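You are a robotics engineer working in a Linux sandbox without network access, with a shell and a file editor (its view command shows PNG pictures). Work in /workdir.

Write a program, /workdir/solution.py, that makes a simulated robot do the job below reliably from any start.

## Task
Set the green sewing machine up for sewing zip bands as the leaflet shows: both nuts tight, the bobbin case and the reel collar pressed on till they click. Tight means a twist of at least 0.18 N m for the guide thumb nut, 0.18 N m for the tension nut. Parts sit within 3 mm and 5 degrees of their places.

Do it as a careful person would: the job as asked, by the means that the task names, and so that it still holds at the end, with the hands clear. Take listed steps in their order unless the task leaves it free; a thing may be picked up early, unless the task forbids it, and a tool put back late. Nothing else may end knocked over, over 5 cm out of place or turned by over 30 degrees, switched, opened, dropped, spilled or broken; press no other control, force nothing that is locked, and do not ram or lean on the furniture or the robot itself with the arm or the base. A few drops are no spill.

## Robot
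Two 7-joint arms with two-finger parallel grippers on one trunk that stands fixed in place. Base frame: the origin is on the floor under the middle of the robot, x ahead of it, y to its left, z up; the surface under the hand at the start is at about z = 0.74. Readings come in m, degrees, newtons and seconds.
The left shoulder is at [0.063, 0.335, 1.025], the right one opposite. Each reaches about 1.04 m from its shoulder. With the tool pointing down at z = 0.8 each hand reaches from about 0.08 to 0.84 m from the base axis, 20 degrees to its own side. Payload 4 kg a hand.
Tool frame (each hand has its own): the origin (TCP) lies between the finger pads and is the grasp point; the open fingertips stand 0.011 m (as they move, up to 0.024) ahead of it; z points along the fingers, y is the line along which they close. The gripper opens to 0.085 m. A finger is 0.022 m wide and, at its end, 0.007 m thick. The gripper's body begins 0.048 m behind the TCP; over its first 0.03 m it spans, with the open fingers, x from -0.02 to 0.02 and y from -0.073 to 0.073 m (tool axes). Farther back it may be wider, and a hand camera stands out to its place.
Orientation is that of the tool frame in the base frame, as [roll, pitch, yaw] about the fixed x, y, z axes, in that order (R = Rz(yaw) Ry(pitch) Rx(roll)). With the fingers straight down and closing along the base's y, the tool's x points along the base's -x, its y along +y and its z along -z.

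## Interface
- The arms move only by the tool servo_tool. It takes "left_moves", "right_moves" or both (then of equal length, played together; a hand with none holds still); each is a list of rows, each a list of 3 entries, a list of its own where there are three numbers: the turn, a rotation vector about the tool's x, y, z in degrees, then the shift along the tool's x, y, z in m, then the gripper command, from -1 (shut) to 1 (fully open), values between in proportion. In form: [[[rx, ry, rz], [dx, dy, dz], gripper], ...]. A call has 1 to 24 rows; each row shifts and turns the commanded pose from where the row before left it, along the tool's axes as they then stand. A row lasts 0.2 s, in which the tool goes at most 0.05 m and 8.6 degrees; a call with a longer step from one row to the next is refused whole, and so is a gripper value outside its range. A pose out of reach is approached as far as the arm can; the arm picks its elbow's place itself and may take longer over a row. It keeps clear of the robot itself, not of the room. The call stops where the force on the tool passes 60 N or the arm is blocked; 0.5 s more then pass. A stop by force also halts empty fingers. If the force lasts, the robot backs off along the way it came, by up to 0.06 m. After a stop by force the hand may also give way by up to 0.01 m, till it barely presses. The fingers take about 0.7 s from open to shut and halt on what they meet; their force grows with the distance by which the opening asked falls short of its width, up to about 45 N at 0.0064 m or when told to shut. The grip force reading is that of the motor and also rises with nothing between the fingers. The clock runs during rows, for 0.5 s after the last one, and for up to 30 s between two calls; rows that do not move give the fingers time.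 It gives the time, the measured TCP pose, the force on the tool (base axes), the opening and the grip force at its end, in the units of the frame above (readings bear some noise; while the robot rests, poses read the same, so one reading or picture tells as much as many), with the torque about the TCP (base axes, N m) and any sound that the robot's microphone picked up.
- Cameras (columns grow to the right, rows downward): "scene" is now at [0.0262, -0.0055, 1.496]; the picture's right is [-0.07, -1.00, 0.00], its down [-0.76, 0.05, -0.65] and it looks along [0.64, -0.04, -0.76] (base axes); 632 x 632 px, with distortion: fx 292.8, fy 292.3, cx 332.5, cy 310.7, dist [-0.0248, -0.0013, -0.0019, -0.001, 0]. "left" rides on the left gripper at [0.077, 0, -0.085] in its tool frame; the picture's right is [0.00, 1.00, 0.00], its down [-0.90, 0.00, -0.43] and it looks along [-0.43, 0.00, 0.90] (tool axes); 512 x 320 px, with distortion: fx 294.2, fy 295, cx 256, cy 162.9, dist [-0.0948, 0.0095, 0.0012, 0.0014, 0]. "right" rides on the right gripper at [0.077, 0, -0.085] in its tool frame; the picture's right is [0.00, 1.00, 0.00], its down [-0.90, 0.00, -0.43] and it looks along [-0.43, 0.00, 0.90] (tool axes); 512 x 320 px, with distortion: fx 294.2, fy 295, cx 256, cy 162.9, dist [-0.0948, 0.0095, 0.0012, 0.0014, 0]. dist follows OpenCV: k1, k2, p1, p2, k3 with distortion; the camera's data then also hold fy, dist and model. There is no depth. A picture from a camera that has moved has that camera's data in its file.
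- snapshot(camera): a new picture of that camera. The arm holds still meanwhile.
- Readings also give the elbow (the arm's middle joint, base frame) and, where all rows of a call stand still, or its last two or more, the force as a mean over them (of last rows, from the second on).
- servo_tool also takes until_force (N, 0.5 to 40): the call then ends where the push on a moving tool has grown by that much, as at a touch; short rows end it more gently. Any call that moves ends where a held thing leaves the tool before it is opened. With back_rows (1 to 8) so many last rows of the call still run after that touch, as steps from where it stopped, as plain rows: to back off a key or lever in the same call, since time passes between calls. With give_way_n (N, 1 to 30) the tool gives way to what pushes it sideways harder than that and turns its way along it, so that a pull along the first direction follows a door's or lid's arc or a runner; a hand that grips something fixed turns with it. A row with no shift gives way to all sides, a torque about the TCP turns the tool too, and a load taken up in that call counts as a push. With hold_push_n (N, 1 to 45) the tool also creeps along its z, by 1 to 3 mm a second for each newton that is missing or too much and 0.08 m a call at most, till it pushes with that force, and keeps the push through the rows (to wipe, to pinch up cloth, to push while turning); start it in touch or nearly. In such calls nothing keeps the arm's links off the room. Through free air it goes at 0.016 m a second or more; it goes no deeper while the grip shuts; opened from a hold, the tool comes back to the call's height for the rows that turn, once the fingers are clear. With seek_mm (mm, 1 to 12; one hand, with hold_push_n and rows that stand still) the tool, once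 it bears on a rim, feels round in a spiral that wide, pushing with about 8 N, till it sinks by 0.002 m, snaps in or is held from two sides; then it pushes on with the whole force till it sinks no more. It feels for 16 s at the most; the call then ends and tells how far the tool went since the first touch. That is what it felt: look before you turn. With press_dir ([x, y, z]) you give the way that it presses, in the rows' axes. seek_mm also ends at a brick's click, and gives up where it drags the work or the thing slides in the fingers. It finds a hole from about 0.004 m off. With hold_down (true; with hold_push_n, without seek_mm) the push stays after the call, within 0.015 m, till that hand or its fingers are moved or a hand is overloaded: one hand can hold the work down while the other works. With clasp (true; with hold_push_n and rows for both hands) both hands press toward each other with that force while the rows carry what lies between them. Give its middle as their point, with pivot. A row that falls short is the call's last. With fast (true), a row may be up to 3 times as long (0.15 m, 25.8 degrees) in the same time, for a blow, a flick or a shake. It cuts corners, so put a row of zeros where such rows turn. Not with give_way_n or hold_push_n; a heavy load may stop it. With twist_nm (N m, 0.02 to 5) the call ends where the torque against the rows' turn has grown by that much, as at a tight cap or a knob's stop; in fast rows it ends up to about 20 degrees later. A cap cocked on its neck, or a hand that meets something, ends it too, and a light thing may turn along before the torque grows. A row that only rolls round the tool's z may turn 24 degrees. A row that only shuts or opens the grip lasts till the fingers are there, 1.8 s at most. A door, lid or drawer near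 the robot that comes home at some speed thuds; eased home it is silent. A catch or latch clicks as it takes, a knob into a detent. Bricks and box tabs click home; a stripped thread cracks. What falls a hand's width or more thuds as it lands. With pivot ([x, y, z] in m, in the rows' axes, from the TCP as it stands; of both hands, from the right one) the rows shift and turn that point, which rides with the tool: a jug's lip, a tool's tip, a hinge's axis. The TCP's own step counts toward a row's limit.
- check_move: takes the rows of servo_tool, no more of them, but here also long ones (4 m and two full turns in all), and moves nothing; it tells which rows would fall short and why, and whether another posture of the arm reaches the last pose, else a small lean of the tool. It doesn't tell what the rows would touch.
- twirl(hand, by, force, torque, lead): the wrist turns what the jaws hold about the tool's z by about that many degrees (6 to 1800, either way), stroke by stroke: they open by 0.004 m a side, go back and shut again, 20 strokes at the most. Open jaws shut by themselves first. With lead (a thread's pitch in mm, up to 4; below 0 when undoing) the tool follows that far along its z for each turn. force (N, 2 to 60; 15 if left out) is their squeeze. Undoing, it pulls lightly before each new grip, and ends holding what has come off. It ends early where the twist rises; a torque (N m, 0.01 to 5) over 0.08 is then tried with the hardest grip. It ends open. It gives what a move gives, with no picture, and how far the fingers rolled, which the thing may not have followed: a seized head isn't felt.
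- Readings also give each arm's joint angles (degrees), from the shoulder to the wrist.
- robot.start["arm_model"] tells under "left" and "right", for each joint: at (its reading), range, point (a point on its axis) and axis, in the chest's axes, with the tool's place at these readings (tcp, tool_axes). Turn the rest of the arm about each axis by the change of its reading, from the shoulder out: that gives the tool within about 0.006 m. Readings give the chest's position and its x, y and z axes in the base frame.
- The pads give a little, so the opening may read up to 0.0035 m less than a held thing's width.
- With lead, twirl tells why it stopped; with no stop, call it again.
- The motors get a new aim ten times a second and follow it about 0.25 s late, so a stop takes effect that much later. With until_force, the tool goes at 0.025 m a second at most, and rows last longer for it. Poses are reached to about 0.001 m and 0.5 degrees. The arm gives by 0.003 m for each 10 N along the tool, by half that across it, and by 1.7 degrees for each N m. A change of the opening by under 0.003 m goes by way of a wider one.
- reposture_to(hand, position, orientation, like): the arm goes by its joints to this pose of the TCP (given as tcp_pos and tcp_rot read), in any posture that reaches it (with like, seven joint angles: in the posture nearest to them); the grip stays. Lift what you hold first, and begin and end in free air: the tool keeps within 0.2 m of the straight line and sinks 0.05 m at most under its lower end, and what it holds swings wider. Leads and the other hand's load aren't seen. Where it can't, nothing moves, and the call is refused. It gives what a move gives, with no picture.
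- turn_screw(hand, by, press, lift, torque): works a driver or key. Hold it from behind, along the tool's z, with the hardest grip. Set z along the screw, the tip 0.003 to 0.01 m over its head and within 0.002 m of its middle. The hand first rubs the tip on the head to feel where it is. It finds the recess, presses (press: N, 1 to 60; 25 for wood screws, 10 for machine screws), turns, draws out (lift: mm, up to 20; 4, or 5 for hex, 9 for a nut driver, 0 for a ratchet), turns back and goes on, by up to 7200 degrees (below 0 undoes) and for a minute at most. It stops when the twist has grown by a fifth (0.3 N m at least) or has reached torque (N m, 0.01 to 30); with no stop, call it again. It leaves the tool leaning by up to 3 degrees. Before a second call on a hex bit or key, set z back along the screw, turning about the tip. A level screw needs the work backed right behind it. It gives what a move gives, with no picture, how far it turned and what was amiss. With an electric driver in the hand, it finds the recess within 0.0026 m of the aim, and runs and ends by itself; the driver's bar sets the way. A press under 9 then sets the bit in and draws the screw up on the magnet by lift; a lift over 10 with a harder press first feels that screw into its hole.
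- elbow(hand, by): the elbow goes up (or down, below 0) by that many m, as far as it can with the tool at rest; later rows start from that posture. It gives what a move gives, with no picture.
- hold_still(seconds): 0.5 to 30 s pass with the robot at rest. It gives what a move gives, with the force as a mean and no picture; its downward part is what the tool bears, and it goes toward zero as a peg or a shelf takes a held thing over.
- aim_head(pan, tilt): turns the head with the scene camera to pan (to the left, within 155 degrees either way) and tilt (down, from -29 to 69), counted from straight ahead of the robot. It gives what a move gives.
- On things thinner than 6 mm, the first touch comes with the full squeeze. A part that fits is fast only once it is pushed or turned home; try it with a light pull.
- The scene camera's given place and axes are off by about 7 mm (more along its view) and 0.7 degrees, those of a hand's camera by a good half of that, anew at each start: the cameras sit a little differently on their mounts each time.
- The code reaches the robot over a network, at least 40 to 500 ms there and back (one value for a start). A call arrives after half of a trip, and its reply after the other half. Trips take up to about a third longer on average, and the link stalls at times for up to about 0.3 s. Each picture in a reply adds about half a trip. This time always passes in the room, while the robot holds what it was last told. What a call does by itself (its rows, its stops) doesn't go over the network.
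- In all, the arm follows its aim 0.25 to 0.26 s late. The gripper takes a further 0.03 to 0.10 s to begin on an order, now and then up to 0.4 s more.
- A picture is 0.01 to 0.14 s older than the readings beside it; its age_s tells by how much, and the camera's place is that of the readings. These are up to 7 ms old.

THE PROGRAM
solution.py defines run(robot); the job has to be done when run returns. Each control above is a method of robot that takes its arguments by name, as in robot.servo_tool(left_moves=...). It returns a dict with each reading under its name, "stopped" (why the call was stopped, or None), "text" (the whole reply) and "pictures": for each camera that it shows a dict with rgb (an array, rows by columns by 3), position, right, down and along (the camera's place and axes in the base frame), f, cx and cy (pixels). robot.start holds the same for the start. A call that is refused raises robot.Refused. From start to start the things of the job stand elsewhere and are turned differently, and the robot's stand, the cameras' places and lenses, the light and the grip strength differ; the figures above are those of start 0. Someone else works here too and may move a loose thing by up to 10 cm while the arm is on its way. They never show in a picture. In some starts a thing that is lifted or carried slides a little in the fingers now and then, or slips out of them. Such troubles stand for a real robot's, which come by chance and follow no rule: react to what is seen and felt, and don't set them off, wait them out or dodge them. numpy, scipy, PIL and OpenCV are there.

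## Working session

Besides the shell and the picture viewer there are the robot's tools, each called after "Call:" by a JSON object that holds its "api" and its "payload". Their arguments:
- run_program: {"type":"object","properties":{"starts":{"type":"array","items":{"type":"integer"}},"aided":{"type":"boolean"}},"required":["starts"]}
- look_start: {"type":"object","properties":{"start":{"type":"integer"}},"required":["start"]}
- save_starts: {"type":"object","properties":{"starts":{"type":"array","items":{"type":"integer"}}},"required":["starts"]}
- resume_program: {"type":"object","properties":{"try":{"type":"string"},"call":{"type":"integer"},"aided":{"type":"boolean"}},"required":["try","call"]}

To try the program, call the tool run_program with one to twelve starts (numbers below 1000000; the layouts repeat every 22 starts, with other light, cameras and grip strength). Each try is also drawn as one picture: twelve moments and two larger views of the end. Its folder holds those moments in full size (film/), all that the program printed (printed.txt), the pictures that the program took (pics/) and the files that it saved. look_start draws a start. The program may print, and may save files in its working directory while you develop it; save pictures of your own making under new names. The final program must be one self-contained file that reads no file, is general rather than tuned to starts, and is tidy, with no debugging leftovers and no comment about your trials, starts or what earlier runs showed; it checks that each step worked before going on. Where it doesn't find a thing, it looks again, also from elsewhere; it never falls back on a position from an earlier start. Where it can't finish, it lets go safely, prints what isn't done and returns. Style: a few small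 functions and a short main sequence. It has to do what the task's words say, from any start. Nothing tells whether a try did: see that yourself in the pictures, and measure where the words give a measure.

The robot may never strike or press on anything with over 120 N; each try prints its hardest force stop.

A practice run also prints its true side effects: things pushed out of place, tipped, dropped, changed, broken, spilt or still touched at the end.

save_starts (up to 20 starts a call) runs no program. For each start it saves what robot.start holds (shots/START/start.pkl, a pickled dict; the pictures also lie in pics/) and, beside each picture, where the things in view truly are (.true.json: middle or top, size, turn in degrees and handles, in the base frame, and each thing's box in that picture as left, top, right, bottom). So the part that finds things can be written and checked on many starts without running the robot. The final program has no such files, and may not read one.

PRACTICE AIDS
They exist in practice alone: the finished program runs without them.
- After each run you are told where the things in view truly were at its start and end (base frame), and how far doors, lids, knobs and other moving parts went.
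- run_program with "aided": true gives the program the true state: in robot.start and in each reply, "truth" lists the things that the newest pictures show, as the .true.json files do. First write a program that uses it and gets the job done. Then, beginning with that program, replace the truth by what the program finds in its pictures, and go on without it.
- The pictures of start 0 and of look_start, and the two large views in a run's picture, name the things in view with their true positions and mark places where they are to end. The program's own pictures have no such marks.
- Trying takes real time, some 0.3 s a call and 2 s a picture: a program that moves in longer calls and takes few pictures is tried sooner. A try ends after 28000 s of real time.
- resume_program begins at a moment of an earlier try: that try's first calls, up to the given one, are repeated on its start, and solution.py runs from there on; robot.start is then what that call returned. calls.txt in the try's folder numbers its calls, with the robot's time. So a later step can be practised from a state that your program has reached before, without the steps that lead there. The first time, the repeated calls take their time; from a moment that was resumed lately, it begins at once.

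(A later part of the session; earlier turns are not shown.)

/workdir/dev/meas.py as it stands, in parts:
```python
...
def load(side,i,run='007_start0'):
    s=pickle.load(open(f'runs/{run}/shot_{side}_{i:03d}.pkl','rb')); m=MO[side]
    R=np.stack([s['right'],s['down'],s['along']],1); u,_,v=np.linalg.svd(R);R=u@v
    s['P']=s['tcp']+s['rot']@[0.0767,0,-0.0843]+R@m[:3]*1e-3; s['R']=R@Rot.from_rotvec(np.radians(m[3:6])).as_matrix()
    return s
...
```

View /workdir/v/all0.png

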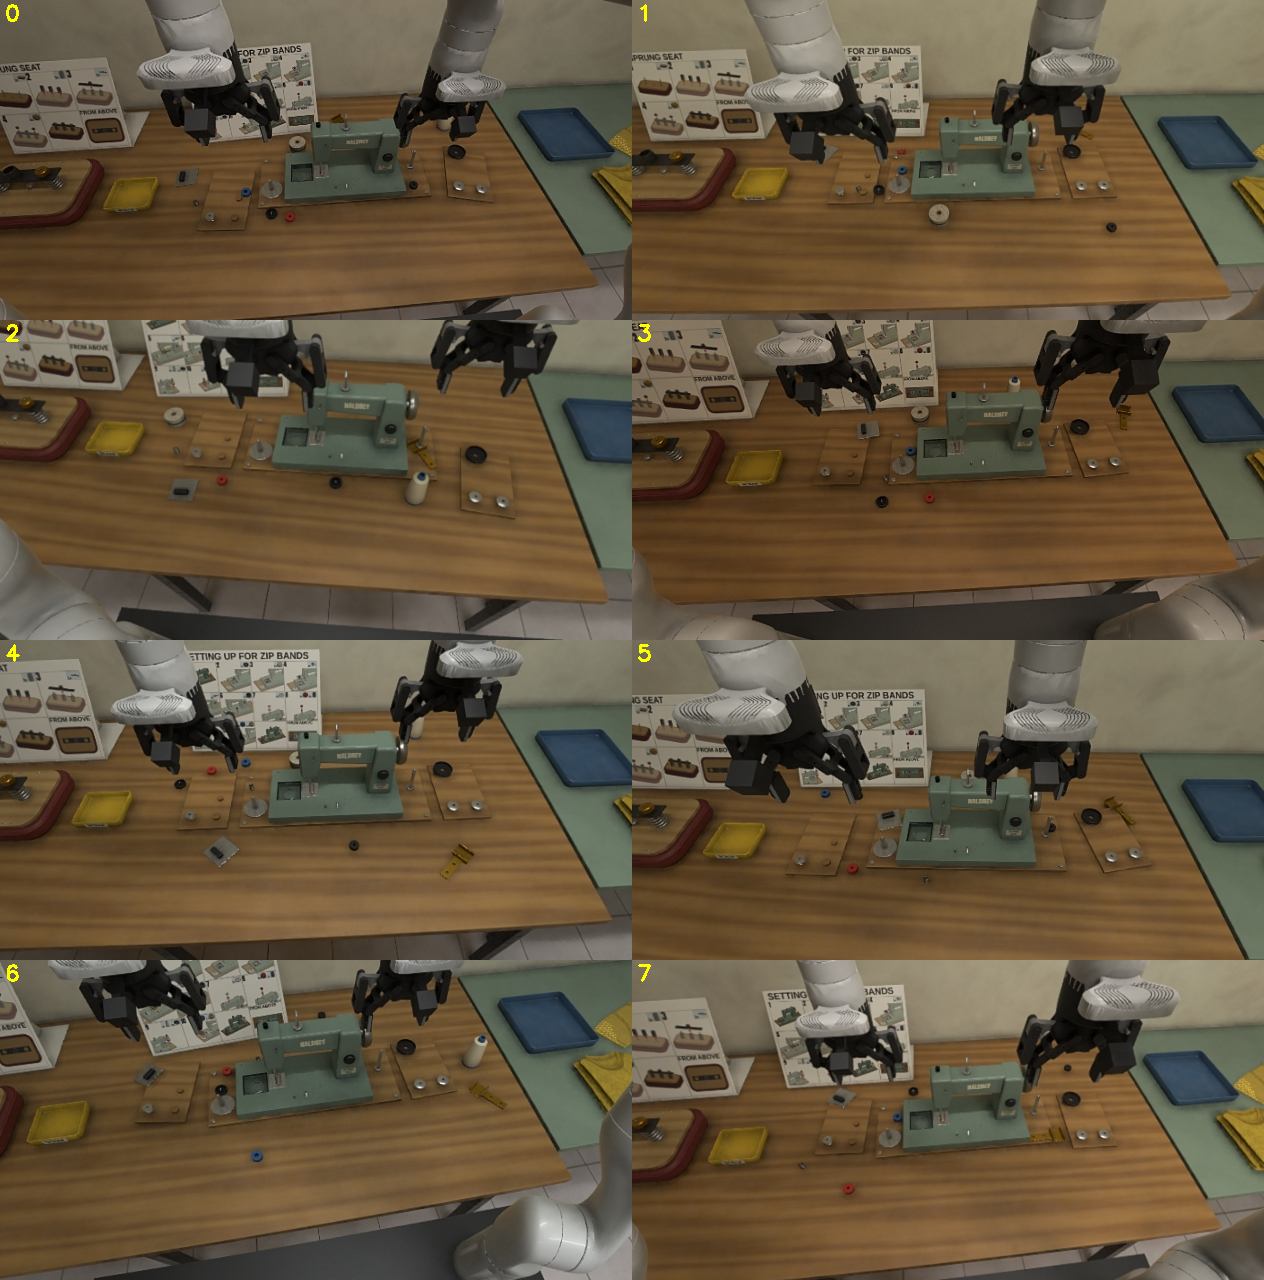

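```bash
cd /workdir && ls
```

```text
dev
pics
runs
shots
solution.py
start0
v
```

```bash
cd /workdir && cat dev/base3.py && cat dev/geo.py && cat dev/kin0.py && cat dev/meas.py && cat dev/mont.py
```

```text
import numpy as np, cv2, pickle
from scipy.spatial.transform import Rotation as Rot
np.set_printoptions(suppress=True,precision=1,linewidth=170)
DOWN=np.diag([-1.,1,-1]); UP=np.array([0,0,1.])
def rot(v): return Rot.from_rotvec(np.radians(v)).as_matrix()
def rvec(R): return np.degrees(Rot.from_matrix(R).as_rotvec())
def orient(yaw,lean=(0,0)): return rot([lean[1],-lean[0],0])@rot([0,0,yaw])@DOWN
def pose(yaw,al=0): return rot([0,0,yaw])@DOWN@rot([0,al,0])
def split(R):
    z=R[:,2]; h=np.hypot(z[0],z[1]); lean=z[:2]/max(h,1e-9)*np.degrees(np.arctan2(h,-z[2]))
    Z=orient(0,lean).T@R
    return -np.degrees(np.arctan2(Z[1,0],Z[0,0])),lean
def tip(w): return np.interp(w,[0,20,40,60,85],[23.9,24.2,22.5,18.7,10.8])
class Arm:
    def __init__(s, robot, side):
        s.r, s.side = robot, side; s.sh=np.array([60,335 if side=='left' else -335,1025.])
        s.take(robot.start); s.g = 1.0 if s.open>84 else s.open/42.5-1; s.n=0; s.sync()
        if robot.start[side+'_gripper_force']>15: s.g=max(-1,(s.open-8)/42.5-1)
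    def take(s, rep):
        s.rep = rep
        s.pos = np.array(rep[s.side+'_tcp_pos'])*1e3; s.rot = Rot.from_euler('xyz', rep[s.side+'_tcp_rot'], degrees=True).as_matrix()
        s.q=np.array(rep[s.side+'_joint angles']); s.f=np.array(rep[s.side+'_force']); s.open=rep[s.side+'_opening']*1e3; s.tq=np.array(rep[s.side+'_ft_torque'])
        return rep
    def az(s,p,R):
        w=p-309.5*R[:,2]-s.sh; return np.degrees(np.arctan2(w[1],w[0]))
    def sync(s): s.cp,s.cR,s.k=s.pos.copy(),s.rot.copy(),1
    def path(s,p,R,step=45):
        y0,l0=split(s.cR); y1,l1=split(R)
        roll0=180-s.q[6] if s.side=='left' else 180+s.q[6]
        a0=s.az(s.cp,s.cR); y0+=360*np.round((a0+roll0-y0)/360)
        a1=s.az(p,R); y1=a1+(y1-a1)%360
        if abs((y1-y0+180)%360-180)<25 and abs(y1-y0)>180 and not 20<(y1-a1)<340: y1=y0+(y1-y0+180)%360-180
        n=int(np.ceil(max(np.linalg.norm(p-s.cp)/step,(abs(y1-y0)+np.linalg.norm(l1-l0))/8,1)))
        ts=list(np.arange(1,n)/n)+[(n-1+t)/n for t in (0.5,0.8,0.93,0.98,1)]
        return [(s.cp+(p-s.cp)*t,orient(y0+(y1-y0)*t,l0+(l1-l0)*t)) for t in ts]
    def play(s,poses,idle=0,learn=True,**k):
        for i in range(0,len(poses),22):
            p,R=s.cp,s.cR; rows=[]
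            for q,Q in poses[i:i+22]:
                a,d=rvec(R.T@Q).round(1),(R.T@(q-p)).round(1); rows.append([a.tolist(),(d/1e3).round(4).tolist(),s.g]); p,R=p+R@d,R@rot(a)
            last=i+22>=len(poses)
            if last: rows+=[[[0,0,0],[0,0,0],s.g]]*idle
            rep=s.take(s.r.servo_tool(**{s.side+'_moves':rows},**k)); s.cp,s.cR=p,R
            if rep['stopped'] or ('hold_push_n' in k): s.sync(); break
            if learn and last and np.linalg.norm(s.f)<3:
                s.k+=1; g=max(1/s.k,0.25)
                if np.linalg.norm(s.pos-s.cp)>4: g=1;s.k=1
                s.cp=s.cp+g*(s.pos-s.cp); s.cR=rot(g*rvec(s.rot@s.cR.T))@s.cR
        return rep
    def say(s,*a):
        ex={k:v for k,v in s.rep.items() if not k.startswith(('left_','right_','chest','head','clock','text','stopped','pictures','truth','left joints','right joints'))}
        print(s.side[0],*a,'| tcp',s.pos,'F',s.f,'T',np.round(s.tq,2).tolist(),'w %.1f'%s.open,'gf',s.rep[s.side+'_gripper_force'],s.rep['stopped'] or '',ex or '',s.q if abs(s.q[6])>160 else '')
    def go(s,p,R=None,step=45,**k):
        p=np.array(p,float); R=s.cR if R is None else R
        rep=s.play(s.path(p,R,step),1,**k)
        if rep['stopped'] or np.linalg.norm(s.pos-p)>2.5: s.say('go',p)
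        return rep
    def push(s,d,F,step=4,v=-UP):
        n=int(np.ceil(d/step)); s.play([(s.cp+v*d*(i+1)/n,s.cR) for i in range(n)],0,until_force=F); s.say('push',d,F)
    def press(s,F,n=6,**k):
        s.play([(s.cp,s.cR)]*n,0,hold_push_n=F,press_dir=(s.cR.T@-UP).tolist(),**k); s.say('press',F,k)
    def grip(s,w,idle=0):
        s.g=float(np.clip(w/42.5-1,-1,1)); return s.take(s.r.servo_tool(**{s.side+'_moves':[[[0,0,0],[0,0,0],s.g]]*(1+idle)}))
    def snap(s,*names):
        r=s.r.snapshot(camera=s.side); p=r['pictures'][s.side]
        pickle.dump(dict(p,side=s.side,tcp=s.pos/1e3,rot=s.rot,open=s.open/1e3,truth=r.get('truth')),open(f'shot_{s.side}_{s.n:03d}.pkl','wb')); s.n+=1
        T=r.get('truth') or []
        if isinstance(T,dict): T=T.get('things',[])
        for t in T:
            if t['name'] in names: print('   truth',t['name'],t['centre'],'yaw',t['yaw'],'tilt',t['tilt'],t['foot_top_z'])
        return p
    def at(s,c,R,w): return np.array(c,float)-R[:,2]*tip(w)
    def pick(s,c,R,w,hi=900,extra=12,sq=8):
        p=s.at(c,R,w); s.go(np.r_[s.cp[:2],max(hi,s.cp[2])]); s.go(np.r_[p[:2],s.cp[2]],R); s.grip(w+extra)
        s.go(p+UP*15); s.go(p,step=5); s.grip(w-sq,1); s.say('gripped'); s.go(p+UP*30,step=10); s.say('lifted')
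    def carry(s,c,R,w,hi=900,above=15):
        p=s.at(c,R,w)+UP*above; s.go(np.r_[s.cp[:2],hi]); s.go(np.r_[p[:2],hi],R); s.go(p+UP*10); s.go(p,step=5); s.say('over')
CAM=np.array([76.5,0,-84.3]); AL=np.array([-0.43,0,0.903])
def view(arm, target, dist, R,*names):
    arm.go(np.array(target)-R@(CAM+AL*dist),R); arm.take(arm.r.hold_still(seconds=0.5))
    return arm.snap(*names)
def M(u,v,z): return np.array([587.+v,-80-u,z])

def swing(A,c,deg,dz=0,**k):
    n=int(np.ceil(abs(deg)/8)); P=[]
    for i in range(1,n+1):
        T=rot([0,0,deg*i/n]); P.append((c+T@(A.cp-c)+UP*dz*i/n,T@A.cR))
    return A.play(P,0,learn=False,**k)
def seek(A,F,mm,n=3):
    A.play([(A.cp,A.cR)]*n,0,hold_push_n=F,seek_mm=mm,press_dir=(A.cR.T@-UP).tolist()); A.say('seek',A.rep['clock']); print('    ',[l for l in A.rep['text'].split('\n') if not l.startswith(('left','right','chest','head','clock','truth'))][:3])
def relax(A):
    for i in range(4):
        A.play([(A.cp,A.cR)]*3,0,learn=False); f=np.array(A.rep[A.side+'_mean force']); A.say('relax',f)
        if np.linalg.norm(f)<2: break
        A.play([(A.cp+f/[6,6,2.5],A.cR)],0,learn=False)
    A.sync()
import sys; sys.path.insert(0,'.')
from dev.meas import *
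from dev import meas
V=[load('left',i) for i in range(12)]+[load('right',i) for i in range(10)]
for s in V: s['img']=s['rgb'].astype('f4')
G=dict(x=587.,y=-80.,yaw=-90.,bu=180.,bv=88.,bz=776.,qu=-127.,qv=2.5,qw=33.5,qh=33.5,ru=-127.,rv=2.,rz=760.,ro=20.5,ri=17.5,
 pu=-222.,pv=-33.,pz=754.,pr=32.,lu=-222.,lv=-33.,lr=5.,cu=218.,cv=18.,cr=4.5,tu=0.,tv=14.,tr=3.,su=3.,sv=-60.,sr=3.,nu=-27.,nv=-60.,nr=3.,
 boltu=248.,boltv=82.,boltz=753.,boltr=5.5,nu0=-89.,nu1=-45.,nv0=-22.,nv1=25.)
names=list(G)
BOX=np.array([[-90,-32,-16,46,845,960],[-35,100,-10,42,888,953],[83,154,-22,54,777,953],[148,174,-20,52,880,950],[-178,178,-86,-34,750,774],[-178,178,38,86,750,774],[-178,-158,-86,86,750,774],[-96,178,-86,86,750,774]],float)
def line(a,b,n): 
    t=(np.arange(n)+.5)/n; a=np.array(a,float);b=np.array(b,float); return a+t[:,None]*(b-a),np.tile((b-a)/np.linalg.norm(b-a),(n,1))
def rect4(u0,u1,v0,v1,z,n,m):
    c=[(u0,v0,z),(u1,v0,z),(u1,v1,z),(u0,v1,z)]; L=[line(c[i],c[(i+1)%4],(n,m)[i%2]) for i in range(4)]
    return np.vstack([l[0] for l in L]),np.vstack([l[1] for l in L])
def circ(u,v,z,r,n):
    a=np.arange(n)*2*np.pi/n; return np.c_[u+r*np.cos(a),v+r*np.sin(a),z+0*a],np.c_[-np.sin(a),np.cos(a),0*a]
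def post(u,v,r,z0,z1,eye,n):
    d=np.array([u,v])-eye[:2];d/=np.linalg.norm(d);o=r*np.array([-d[1],d[0]])
    a=line((u+o[0],v+o[1],z0),(u+o[0],v+o[1],z1),n);b=line((u-o[0],v-o[1],z1),(u-o[0],v-o[1],z0),n)
    return np.vstack([a[0],b[0]]),np.vstack([a[1],b[1]])
LUM=np.ones(3)/3**.5;GR=np.array([1,-1,-1.])/3**.5
def model(x,k,extra=False):
    g=dict(zip(names,x)); s=dict(V[k]); n=len(names); m=x[n:n+6] if s['side']=='left' else x[n+6:n+12]
    s['P']=s['P']+s['R']@m[:3]*1e-3+x[n+15+6*k:n+18+6*k]*1e-3; s['R']=Rot.from_rotvec(np.radians(x[n+18+6*k:n+21+6*k])).as_matrix()@s['R']@Rot.from_rotvec(np.radians(m[3:])).as_matrix()
    Rz=Rot.from_euler('z',g['yaw'],degrees=True).as_matrix();O=np.array([g['x'],g['y'],0]);eye=(s['P']*1e3-O)@Rz
    E=[rect4(-g['bu'],g['bu'],-g['bv'],g['bv'],g['bz'],40,24),rect4(g['qu']-g['qw'],g['qu']+g['qw'],g['qv']-g['qh'],g['qv']+g['qh'],g['bz'],12,12),
       circ(g['ru'],g['rv'],g['rz'],g['ro'],24),circ(g['ru'],g['rv'],g['rz'],g['ri'],24),circ(g['pu'],g['pv'],g['pz'],g['pr'],32),
       post(g['lu'],g['lv'],g['lr'],765,795,eye,8),post(g['cu'],g['cv'],g['cr'],770,815,eye,8),post(g['tu'],g['tv'],g['tr'],962,985,eye,8),
       post(g['su'],g['sv'],g['sr'],779,788,eye,4),post(g['nu'],g['nv'],g['nr'],777,781,eye,3),rect4(g['nu0'],g['nu1'],g['nv0'],g['nv1'],g['bz'],6,6)]
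    E+=[circ(a*g['boltu'],b*g['boltv'],g['boltz'],g['boltr'],8) for a in(-1,1) for b in(-1,1)]
    X=np.vstack([e[0] for e in E]);T=np.vstack([e[1] for e in E])
    def pj(X): return (proj(s,(X@Rz.T+O)*1e-3)-[256,162.9])*(1+x[n+12]/100)+[256,162.9]+x[n+13:n+15]
    uv=pj(X)
    if not extra: return uv
    t=pj(X+T*.1)-uv;L=np.linalg.norm(t,axis=1);t/=L[:,None];N=np.c_[-t[:,1],t[:,0]]
    d=eye-X;t0=(BOX[None,:,0::2]-X[:,None])/d[:,None];t1=(BOX[None,:,1::2]-X[:,None])/d[:,None]
    hid=((np.minimum(t0,t1).max(2)<np.maximum(t0,t1).min(2))&(np.minimum(t0,t1).max(2)>0)).any(1)
    ok=~hid&(uv[:,0]>6)&(uv[:,0]<505)&(uv[:,1]>6)&(uv[:,1]<313)&~((uv[:,1]>205)&(abs(uv[:,0]-256)>92)&(abs(uv[:,0]-256)<150+(uv[:,1]-205)*1.3))&(L>0.03)&((X@Rz.T+O-s['P']*1e3)@s['R'][:,2]>50)
    grp=np.concatenate([[i]*len(e[0]) for i,e in enumerate(E)])
    return uv,N,ok,grp
def edges(img,uv,N,reach,pol):
    st=np.arange(-reach-1,reach+1.01,.25);T=np.c_[N[:,1],-N[:,0]]
    pr=0
    for o in(-1,0,1):
        p=((uv+o*T)[:,None]+N[:,None]*st[:,None]).astype('f4');pr=pr+cv2.remap(img,p[...,0],p[...,1],cv2.INTER_CUBIC)/3
    d=pr[:,4:]-pr[:,:-4];st=st[2:-2];g=np.linalg.norm(d,axis=2)
    g=np.where(pol[:,None]==0,g,np.maximum(0,pol[:,None]*(d@LUM)))
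    pk=(g[:,1:-1]>=g[:,2:])&(g[:,1:-1]>g[:,:-2]);sc=pk*g[:,1:-1]*np.exp(-.5*(st[1:-1]/reach*1.3)**2)
    i=sc.argmax(1)+1;r=np.arange(len(i));a,b,c=g[r,i-1],g[r,i],g[r,i+1]
    return st[i]+.25*.5*(a-c)/np.minimum(a-2*b+c,-1e-6),np.where(sc.max(1)>0,b,0)
def run(x,sig,reaches):
    x0=x.copy();n=len(names)
    for reach in reaches:
        A=[];b=[];W=[];GG=[]
        for k in range(len(V)):
            uv,N,ok,grp=model(x,k,True)
            if ok.sum()<10: continue
            pol=np.select([grp==1,grp==2,grp==3],[1,-1,1],0)
            off,st=edges(V[k]['img'],uv,N,reach,pol);ok&=st>4
            J=np.zeros((len(uv),len(x)))
            for j in list(range(n+15))+list(range(n+15+6*k,n+21+6*k)):
                y=x.copy();y[j]+=.01;J[:,j]=((model(y,k)-uv)*N).sum(1)/.01
            A.append(J[ok]);b.append(off[ok]);W.append(np.minimum(st[ok]/15,1));GG.append(np.c_[grp[ok],np.full(ok.sum(),k)])
        A=np.vstack(A);b=np.concatenate(b);W=np.concatenate(W);GG=np.vstack(GG);d=0*x
        for _ in range(6):
            r=b-A@d;w=W/(1+(r/(reach*.15))**2)/.09
            d=np.linalg.solve(A.T@(A*w[:,None])+np.diag(1/sig**2),A.T@(w*b)+(x0-x)/sig**2)
        x=x+d
    print('med',np.median(abs(r)),[round(np.median(abs(r[GG[:,0]==i])),2).item() for i in range(15)])
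    return x
if __name__=='__main__':
    x=np.r_[list(G.values()),np.zeros(15+6*len(V))];n=len(names)
    sig=np.r_[np.full(n,5.),[3,3,3,.5,.5,.5]*2,[1e-4]*3,[1e-4]*6*len(V)]
    x=run(x,sig,(4,3,2,1.5,1.5));print({k:round(v,2).item() for k,v in zip(names,x)},x[n:n+15])
    sig[n+12:n+15]=2;x=run(x,sig,(1.5,1.5));print(x[n:n+15],x[:6])
    sig[n+15:]=[.7,.7,.7,.08,.08,.08]*len(V);x=run(x,sig,(1.5,1.5,1.5));print({k:round(v,2).item() for k,v in zip(names,x)},x[n:n+15])
    for k,s in enumerate(V): print(k,x[n+15+6*k:n+21+6*k],'cam-tcp',(s['position']-(s['tcp']+s['rot']@[0.0767,0,-0.0843]))*1e3)
    pickle.dump(x,open('dev/geo.pkl','wb'))
    ims=[]
    for k in(2,9,14,19):
        uv,N,ok,_=model(x,k,True);im=cv2.resize(V[k]['rgb'][...,::-1],None,fx=1.5,fy=1.5,interpolation=cv2.INTER_CUBIC)
        for p in uv[ok]: cv2.circle(im,tuple(((p+.5)*1.5-.5).round().astype(int).tolist()),1,(0,0,255),-1)
        ims.append(im[::-1,::-1])
    cv2.imwrite('v/a.png',np.vstack([np.hstack(ims[:2]),np.hstack(ims[2:])]))
import numpy as np
from scipy.spatial.transform import Rotation as Rot
class Kin:
    def __init__(s,start,side):
        m=start['arm_model'][side]; c=np.array(start['chest position']); A=np.array(start['chest axes']).T
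        s.q0=np.radians(m['at']); s.lim=np.radians(m['range'])
        s.pt=np.array(m['point'])@A.T+c; s.ax=np.array(m['axis'])@A.T; s.ax/=np.linalg.norm(s.ax,axis=1)[:,None]
        s.tcp=A@m['tcp']+c; s.R0=A@np.array(m['tool_axes']).T
    def fk(s,q):
        R=np.eye(3);t=np.zeros(3);P=[];W=[]
        for i in range(7):
            P.append(R@s.pt[i]+t);W.append(R@s.ax[i])
            Ri=Rot.from_rotvec(s.ax[i]*(q[i]-s.q0[i])).as_matrix()
            t=t+R@(s.pt[i]-Ri@s.pt[i]);R=R@Ri
        return R@s.tcp+t,R@s.R0,np.array(P),np.array(W)
    def ik(s,p,R,q):
        q=np.array(q,float)
        for _ in range(100):
            a,B,P,W=s.fk(q)
            e=np.r_[p-a,0.3*Rot.from_matrix(R@B.T).as_rotvec()]
            if np.linalg.norm(e)<1e-4: return q
            J=np.vstack([np.cross(W,a-P).T,0.3*W.T])
            d=J.T@np.linalg.solve(J@J.T+1e-4*np.eye(6),e)
            q=q+d*min(1,0.3/np.abs(d).max())
        return None
import pickle,glob,numpy as np,cv2
from scipy.spatial.transform import Rotation as Rot
np.set_printoptions(suppress=True,precision=2,linewidth=150)
K=np.array([[294.2,0,256],[0,295,162.9],[0,0,1]]);D=np.array([-0.0948,0.0095,0.0012,0.0014,0])
MO={'left':np.array([0.078,-4.872,9.126,-0.151,0.023,0.175]),'right':np.array([-1.966,1.179,1.559,-0.33,-0.026,0.131])}
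def load(side,i,run='007_start0'):
    s=pickle.load(open(f'runs/{run}/shot_{side}_{i:03d}.pkl','rb')); m=MO[side]
    R=np.stack([s['right'],s['down'],s['along']],1); u,_,v=np.linalg.svd(R);R=u@v
    s['P']=s['tcp']+s['rot']@[0.0767,0,-0.0843]+R@m[:3]*1e-3; s['R']=R@Rot.from_rotvec(np.radians(m[3:6])).as_matrix()
    return s
def proj(s,X):
    c=(X-s['P'])@s['R']; x=c[...,0]/c[...,2];y=c[...,1]/c[...,2];r=np.minimum(x*x+y*y,2);k=1+D[0]*r+D[1]*r*r
    return np.stack([256+294.2*(x*k+2*D[2]*x*y+D[3]*(r+2*x*x)),162.9+295*(y*k+D[2]*(r+2*y*y)+2*D[3]*x*y)],-1)
def rect(s,O,a,b,ra,rb,sc=2,grid=10,gain=1.3):
    """a to the right, b up; ranges in mm"""
    A,B=np.meshgrid(np.arange(ra[0],ra[1],1/sc),np.arange(rb[1],rb[0],-1/sc))
    uv=proj(s,np.array(O)+A[...,None]*np.array(a)*1e-3+B[...,None]*np.array(b)*1e-3).astype('f4')
    im=cv2.convertScaleAbs(cv2.remap(s['rgb'][...,::-1],uv[...,0],uv[...,1],cv2.INTER_CUBIC),alpha=gain)
    o=im.copy()
    for x in range(-(-ra[0]//grid)*grid,ra[1],grid):
        X=int((x-ra[0])*sc); cv2.line(o,(X,0),(X,9999),(0,255,255) if x%(5*grid)==0 else (255,255,255),1)
    for y in range(-(-rb[0]//grid)*grid,rb[1],grid):
        Y=int((rb[1]-y)*sc); cv2.line(o,(0,Y),(9999,Y),(0,255,255) if y%(5*grid)==0 else (255,255,255),1)
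    im=cv2.addWeighted(im,.8,o,.2,0)
    for x in range(-(-ra[0]//(5*grid))*5*grid,ra[1],5*grid): cv2.putText(im,str(x),(int((x-ra[0])*sc),12),0,0.4,(0,255,255),1)
    for y in range(-(-rb[0]//(5*grid))*5*grid,rb[1],5*grid): cv2.putText(im,str(y),(0,int((rb[1]-y)*sc)),0,0.4,(0,255,255),1)
    return im
import sys,cv2,numpy as np,glob
def mont(fs,out='v/a.png',cols=2,sc=1.5,rot=True,crop=None):
    ims=[]
    for f in fs:
        im=cv2.imread(f)
        if crop: im=im[crop[1]:crop[3],crop[0]:crop[2]]
        if rot and 'scene' not in f: im=im[::-1,::-1]
        im=cv2.resize(im,None,fx=sc,fy=sc,interpolation=cv2.INTER_CUBIC)
        cv2.putText(im,f.split('/')[-1][:-4],(4,16),0,0.5,(0,255,255),1)
        ims.append(im)
    h=max(i.shape[0] for i in ims);w=max(i.shape[1] for i in ims)
    ims=[cv2.copyMakeBorder(i,0,h-i.shape[0],0,w-i.shape[1],0) for i in ims]
    while len(ims)%cols: ims.append(ims[0]*0)
    cv2.imwrite(out,np.vstack([np.hstack(ims[i:i+cols]) for i in range(0,len(ims),cols)]))
```

View /workdir/start0/pics/000_scene.png

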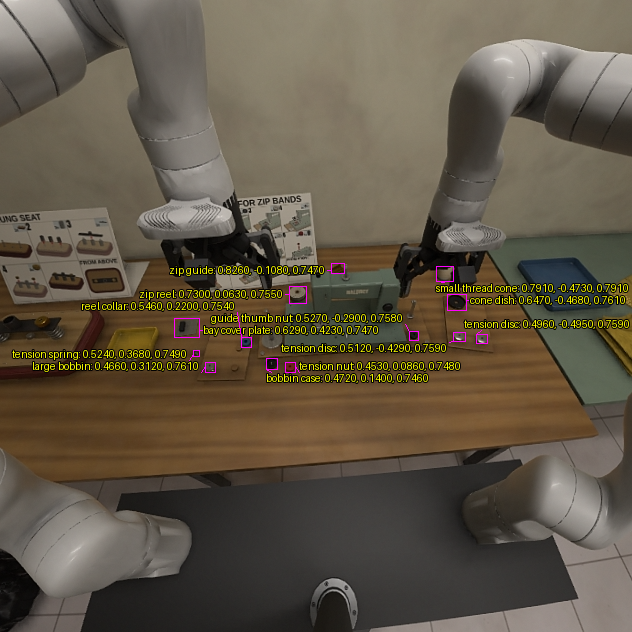

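```bash
cd /workdir && ls shots/0 shots/0/pics && python -c "
import json,glob
f=glob.glob('shots/1/pics/*scene*.true.json')[0]
d=json.load(open(f))
print(type(d))
T=d if isinstance(d,list) else d.get('things')
for t in T: print(t)
" && cat solution.py | tail -40
```

```text
shots/0:
pics
start.pkl

shots/0/pics:
000_left.json
000_left.png
000_left.true.json
000_right.json
000_right.png
000_right.true.json
000_scene.json
000_scene.png
000_scene.true.json
<class 'dict'>
{'name': 'large bobbin', 'centre': [0.577, 0.365, 0.761], 'size': [0.026, 0.026, 0.011], 'yaw': -90.0, 'tilt': 0, 'foot_top_z': [0.756, 0.767], 'box': [203, 336, 213, 345]}
{'name': 'bay cover plate', 'centre': [0.757, 0.467, 0.747], 'size': [0.066, 0.066, 0.015], 'yaw': -114.0, 'tilt': 0, 'foot_top_z': [0.74, 0.755], 'box': [191, 293, 206, 312]}
{'name': 'zip guide', 'centre': [0.832, -0.423, 0.747], 'size': [0.104, 0.044, 0.014], 'yaw': -130.0, 'tilt': 0, 'foot_top_z': [0.74, 0.754], 'box': [447, 280, 462, 290]}
{'name': 'tension disc', 'centre': [0.577, -0.357, 0.759], 'size': [0.032, 0.032, 0.007], 'yaw': -90.0, 'tilt': 0, 'foot_top_z': [0.756, 0.763], 'box': [444, 331, 456, 340]}
{'name': 'tension disc', 'centre': [0.577, -0.425, 0.759], 'size': [0.032, 0.032, 0.007], 'yaw': -90.0, 'tilt': 0, 'foot_top_z': [0.756, 0.763], 'box': [466, 330, 478, 339]}
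{'name': 'tension spring', 'centre': [0.586, 0.312, 0.757], 'size': [0.014, 0.014, 0.018], 'yaw': -109.0, 'tilt': 0, 'foot_top_z': [0.748, 0.766], 'box': [224, 336, 229, 342]}
{'name': 'cone dish', 'centre': [0.717, -0.362, 0.761], 'size': [0.058, 0.058, 0.011], 'yaw': -90.0, 'tilt': 0, 'foot_top_z': [0.756, 0.767], 'box': [430, 294, 449, 309]}
{'name': 'small thread cone', 'centre': [0.882, -0.198, 0.791], 'size': [0.052, 0.052, 0.102], 'yaw': -41.0, 'tilt': 0, 'foot_top_z': [0.74, 0.842]}
{'name': 'zip reel', 'centre': [0.488, 0.067, 0.755], 'size': [0.056, 0.056, 0.03], 'yaw': -179.0, 'tilt': 0, 'foot_top_z': [0.74, 0.77], 'box': [297, 354, 318, 377]}
{'name': 'bobbin case', 'centre': [0.587, 0.253, 0.751], 'size': [0.034, 0.034, 0.013], 'yaw': -134.0, 'tilt': 18, 'foot_top_z': [0.738, 0.764], 'box': [241, 334, 253, 345]}
{'name': 'guide thumb nut', 'centre': [0.439, -0.405, 0.748], 'size': [0.026, 0.026, 0.016], 'yaw': 69.0, 'tilt': 0, 'foot_top_z': [0.74, 0.756], 'box': [474, 373, 485, 383]}
{'name': 'tension nut', 'centre': [0.743, 0.202, 0.751], 'size': [0.028, 0.028, 0.016], 'yaw': -103.0, 'tilt': 33, 'foot_top_z': [0.734, 0.768], 'box': [265, 298, 273, 304]}
{'name': 'reel collar', 'centre': [0.655, 0.189, 0.756], 'size': [0.028, 0.028, 0.013], 'yaw': -152.0, 'tilt': 0, 'foot_top_z': [0.75, 0.763], 'box': [265, 316, 275, 325]}

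def swing(A,c,deg,dz=0,**k):
    n=int(np.ceil(abs(deg)/8)); P=[]
    for i in range(1,n+1):
        T=rot([0,0,deg*i/n]); P.append((c+T@(A.cp-c)+UP*dz*i/n,T@A.cR))
    return A.play(P,0,learn=False,**k)
def seek(A,F,mm,n=3):
    A.play([(A.cp,A.cR)]*n,0,hold_push_n=F,seek_mm=mm,press_dir=(A.cR.T@-UP).tolist()); A.say('seek',A.rep['clock']); print('    ',[l for l in A.rep['text'].split('\n') if not l.startswith(('left','right','chest','head','clock','truth'))][:3])
def relax(A):
    for i in range(4):
        A.play([(A.cp,A.cR)]*3,0,learn=False); f=np.array(A.rep[A.side+'_mean force']); A.say('relax',f)
        if np.linalg.norm(f)<2: break
        A.play([(A.cp+f/[6,6,2.5],A.cR)],0,learn=False)
    A.sync()
def roll(A,deg,step=23,**k):
    n=int(np.ceil(abs(deg)/step))
    return A.play([(A.cp,A.cR@rot([0,0,deg*i/n])) for i in range(1,n+1)],0,learn=False,**k)
def run(robot):
    L,A=Arm(robot,'left'),Arm(robot,'right')
    n='tension nut'
    A.go([550,-150,1060],pose(300,0)); A.grip(38); A.go(A.at(M(5.4,14.6,1020),A.cR,28)); A.go(A.at(M(5.4,14.6,990),A.cR,28)); A.go(A.cp); A.snap(n)
    for k in range(16):
        A.grip(24,1); r=roll(A,230,twist_nm=0.12); A.say('turn',k,A.q[6],A.rep['clock']); A.grip(36); A.snap(n)
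        if r['stopped']: break
        roll(A,-230)
    A.go(A.cp,pose(200,0)); A.grip(18,1)
    for k in range(3):
        roll(A,40,step=3,twist_nm=0.3); A.say('tight',split(A.rot)[0]); A.snap(n)
    A.grip(40); A.go(A.cp+UP*40); A.go([350,-450,1100],pose(-90))
    n='zip reel'
    L.go([600,200,950],pose(160,15)); view(L,[730,63,770],150,pose(160,25),n)
    L.pick([730,63,755],pose(180,15),56,hi=900); L.snap(n)
    L.carry(M(-222,-35,800+15),pose(90,15),56,hi=880,above=4); L.snap(n)
    L.push(60,3,step=4); L.snap(n); seek(L,8,4); L.snap(n); L.grip(68); L.go(L.cp+UP*70); L.snap(n)
    n='reel collar'
    view(L,[546,220,760],140,pose(150,0),n)
    L.pick([546,220,753],pose(60,0),28,hi=880); L.snap(n)
    L.carry(M(-222,-35,800+5),pose(90,0),28,hi=880,above=4); L.snap(n)
    for F in (3,6,10,20): L.push(25,F,step=2); L.snap(n)
    L.grip(40); L.go(L.cp+UP*70); L.snap(n); L.go([350,450,1100],pose(90))
```

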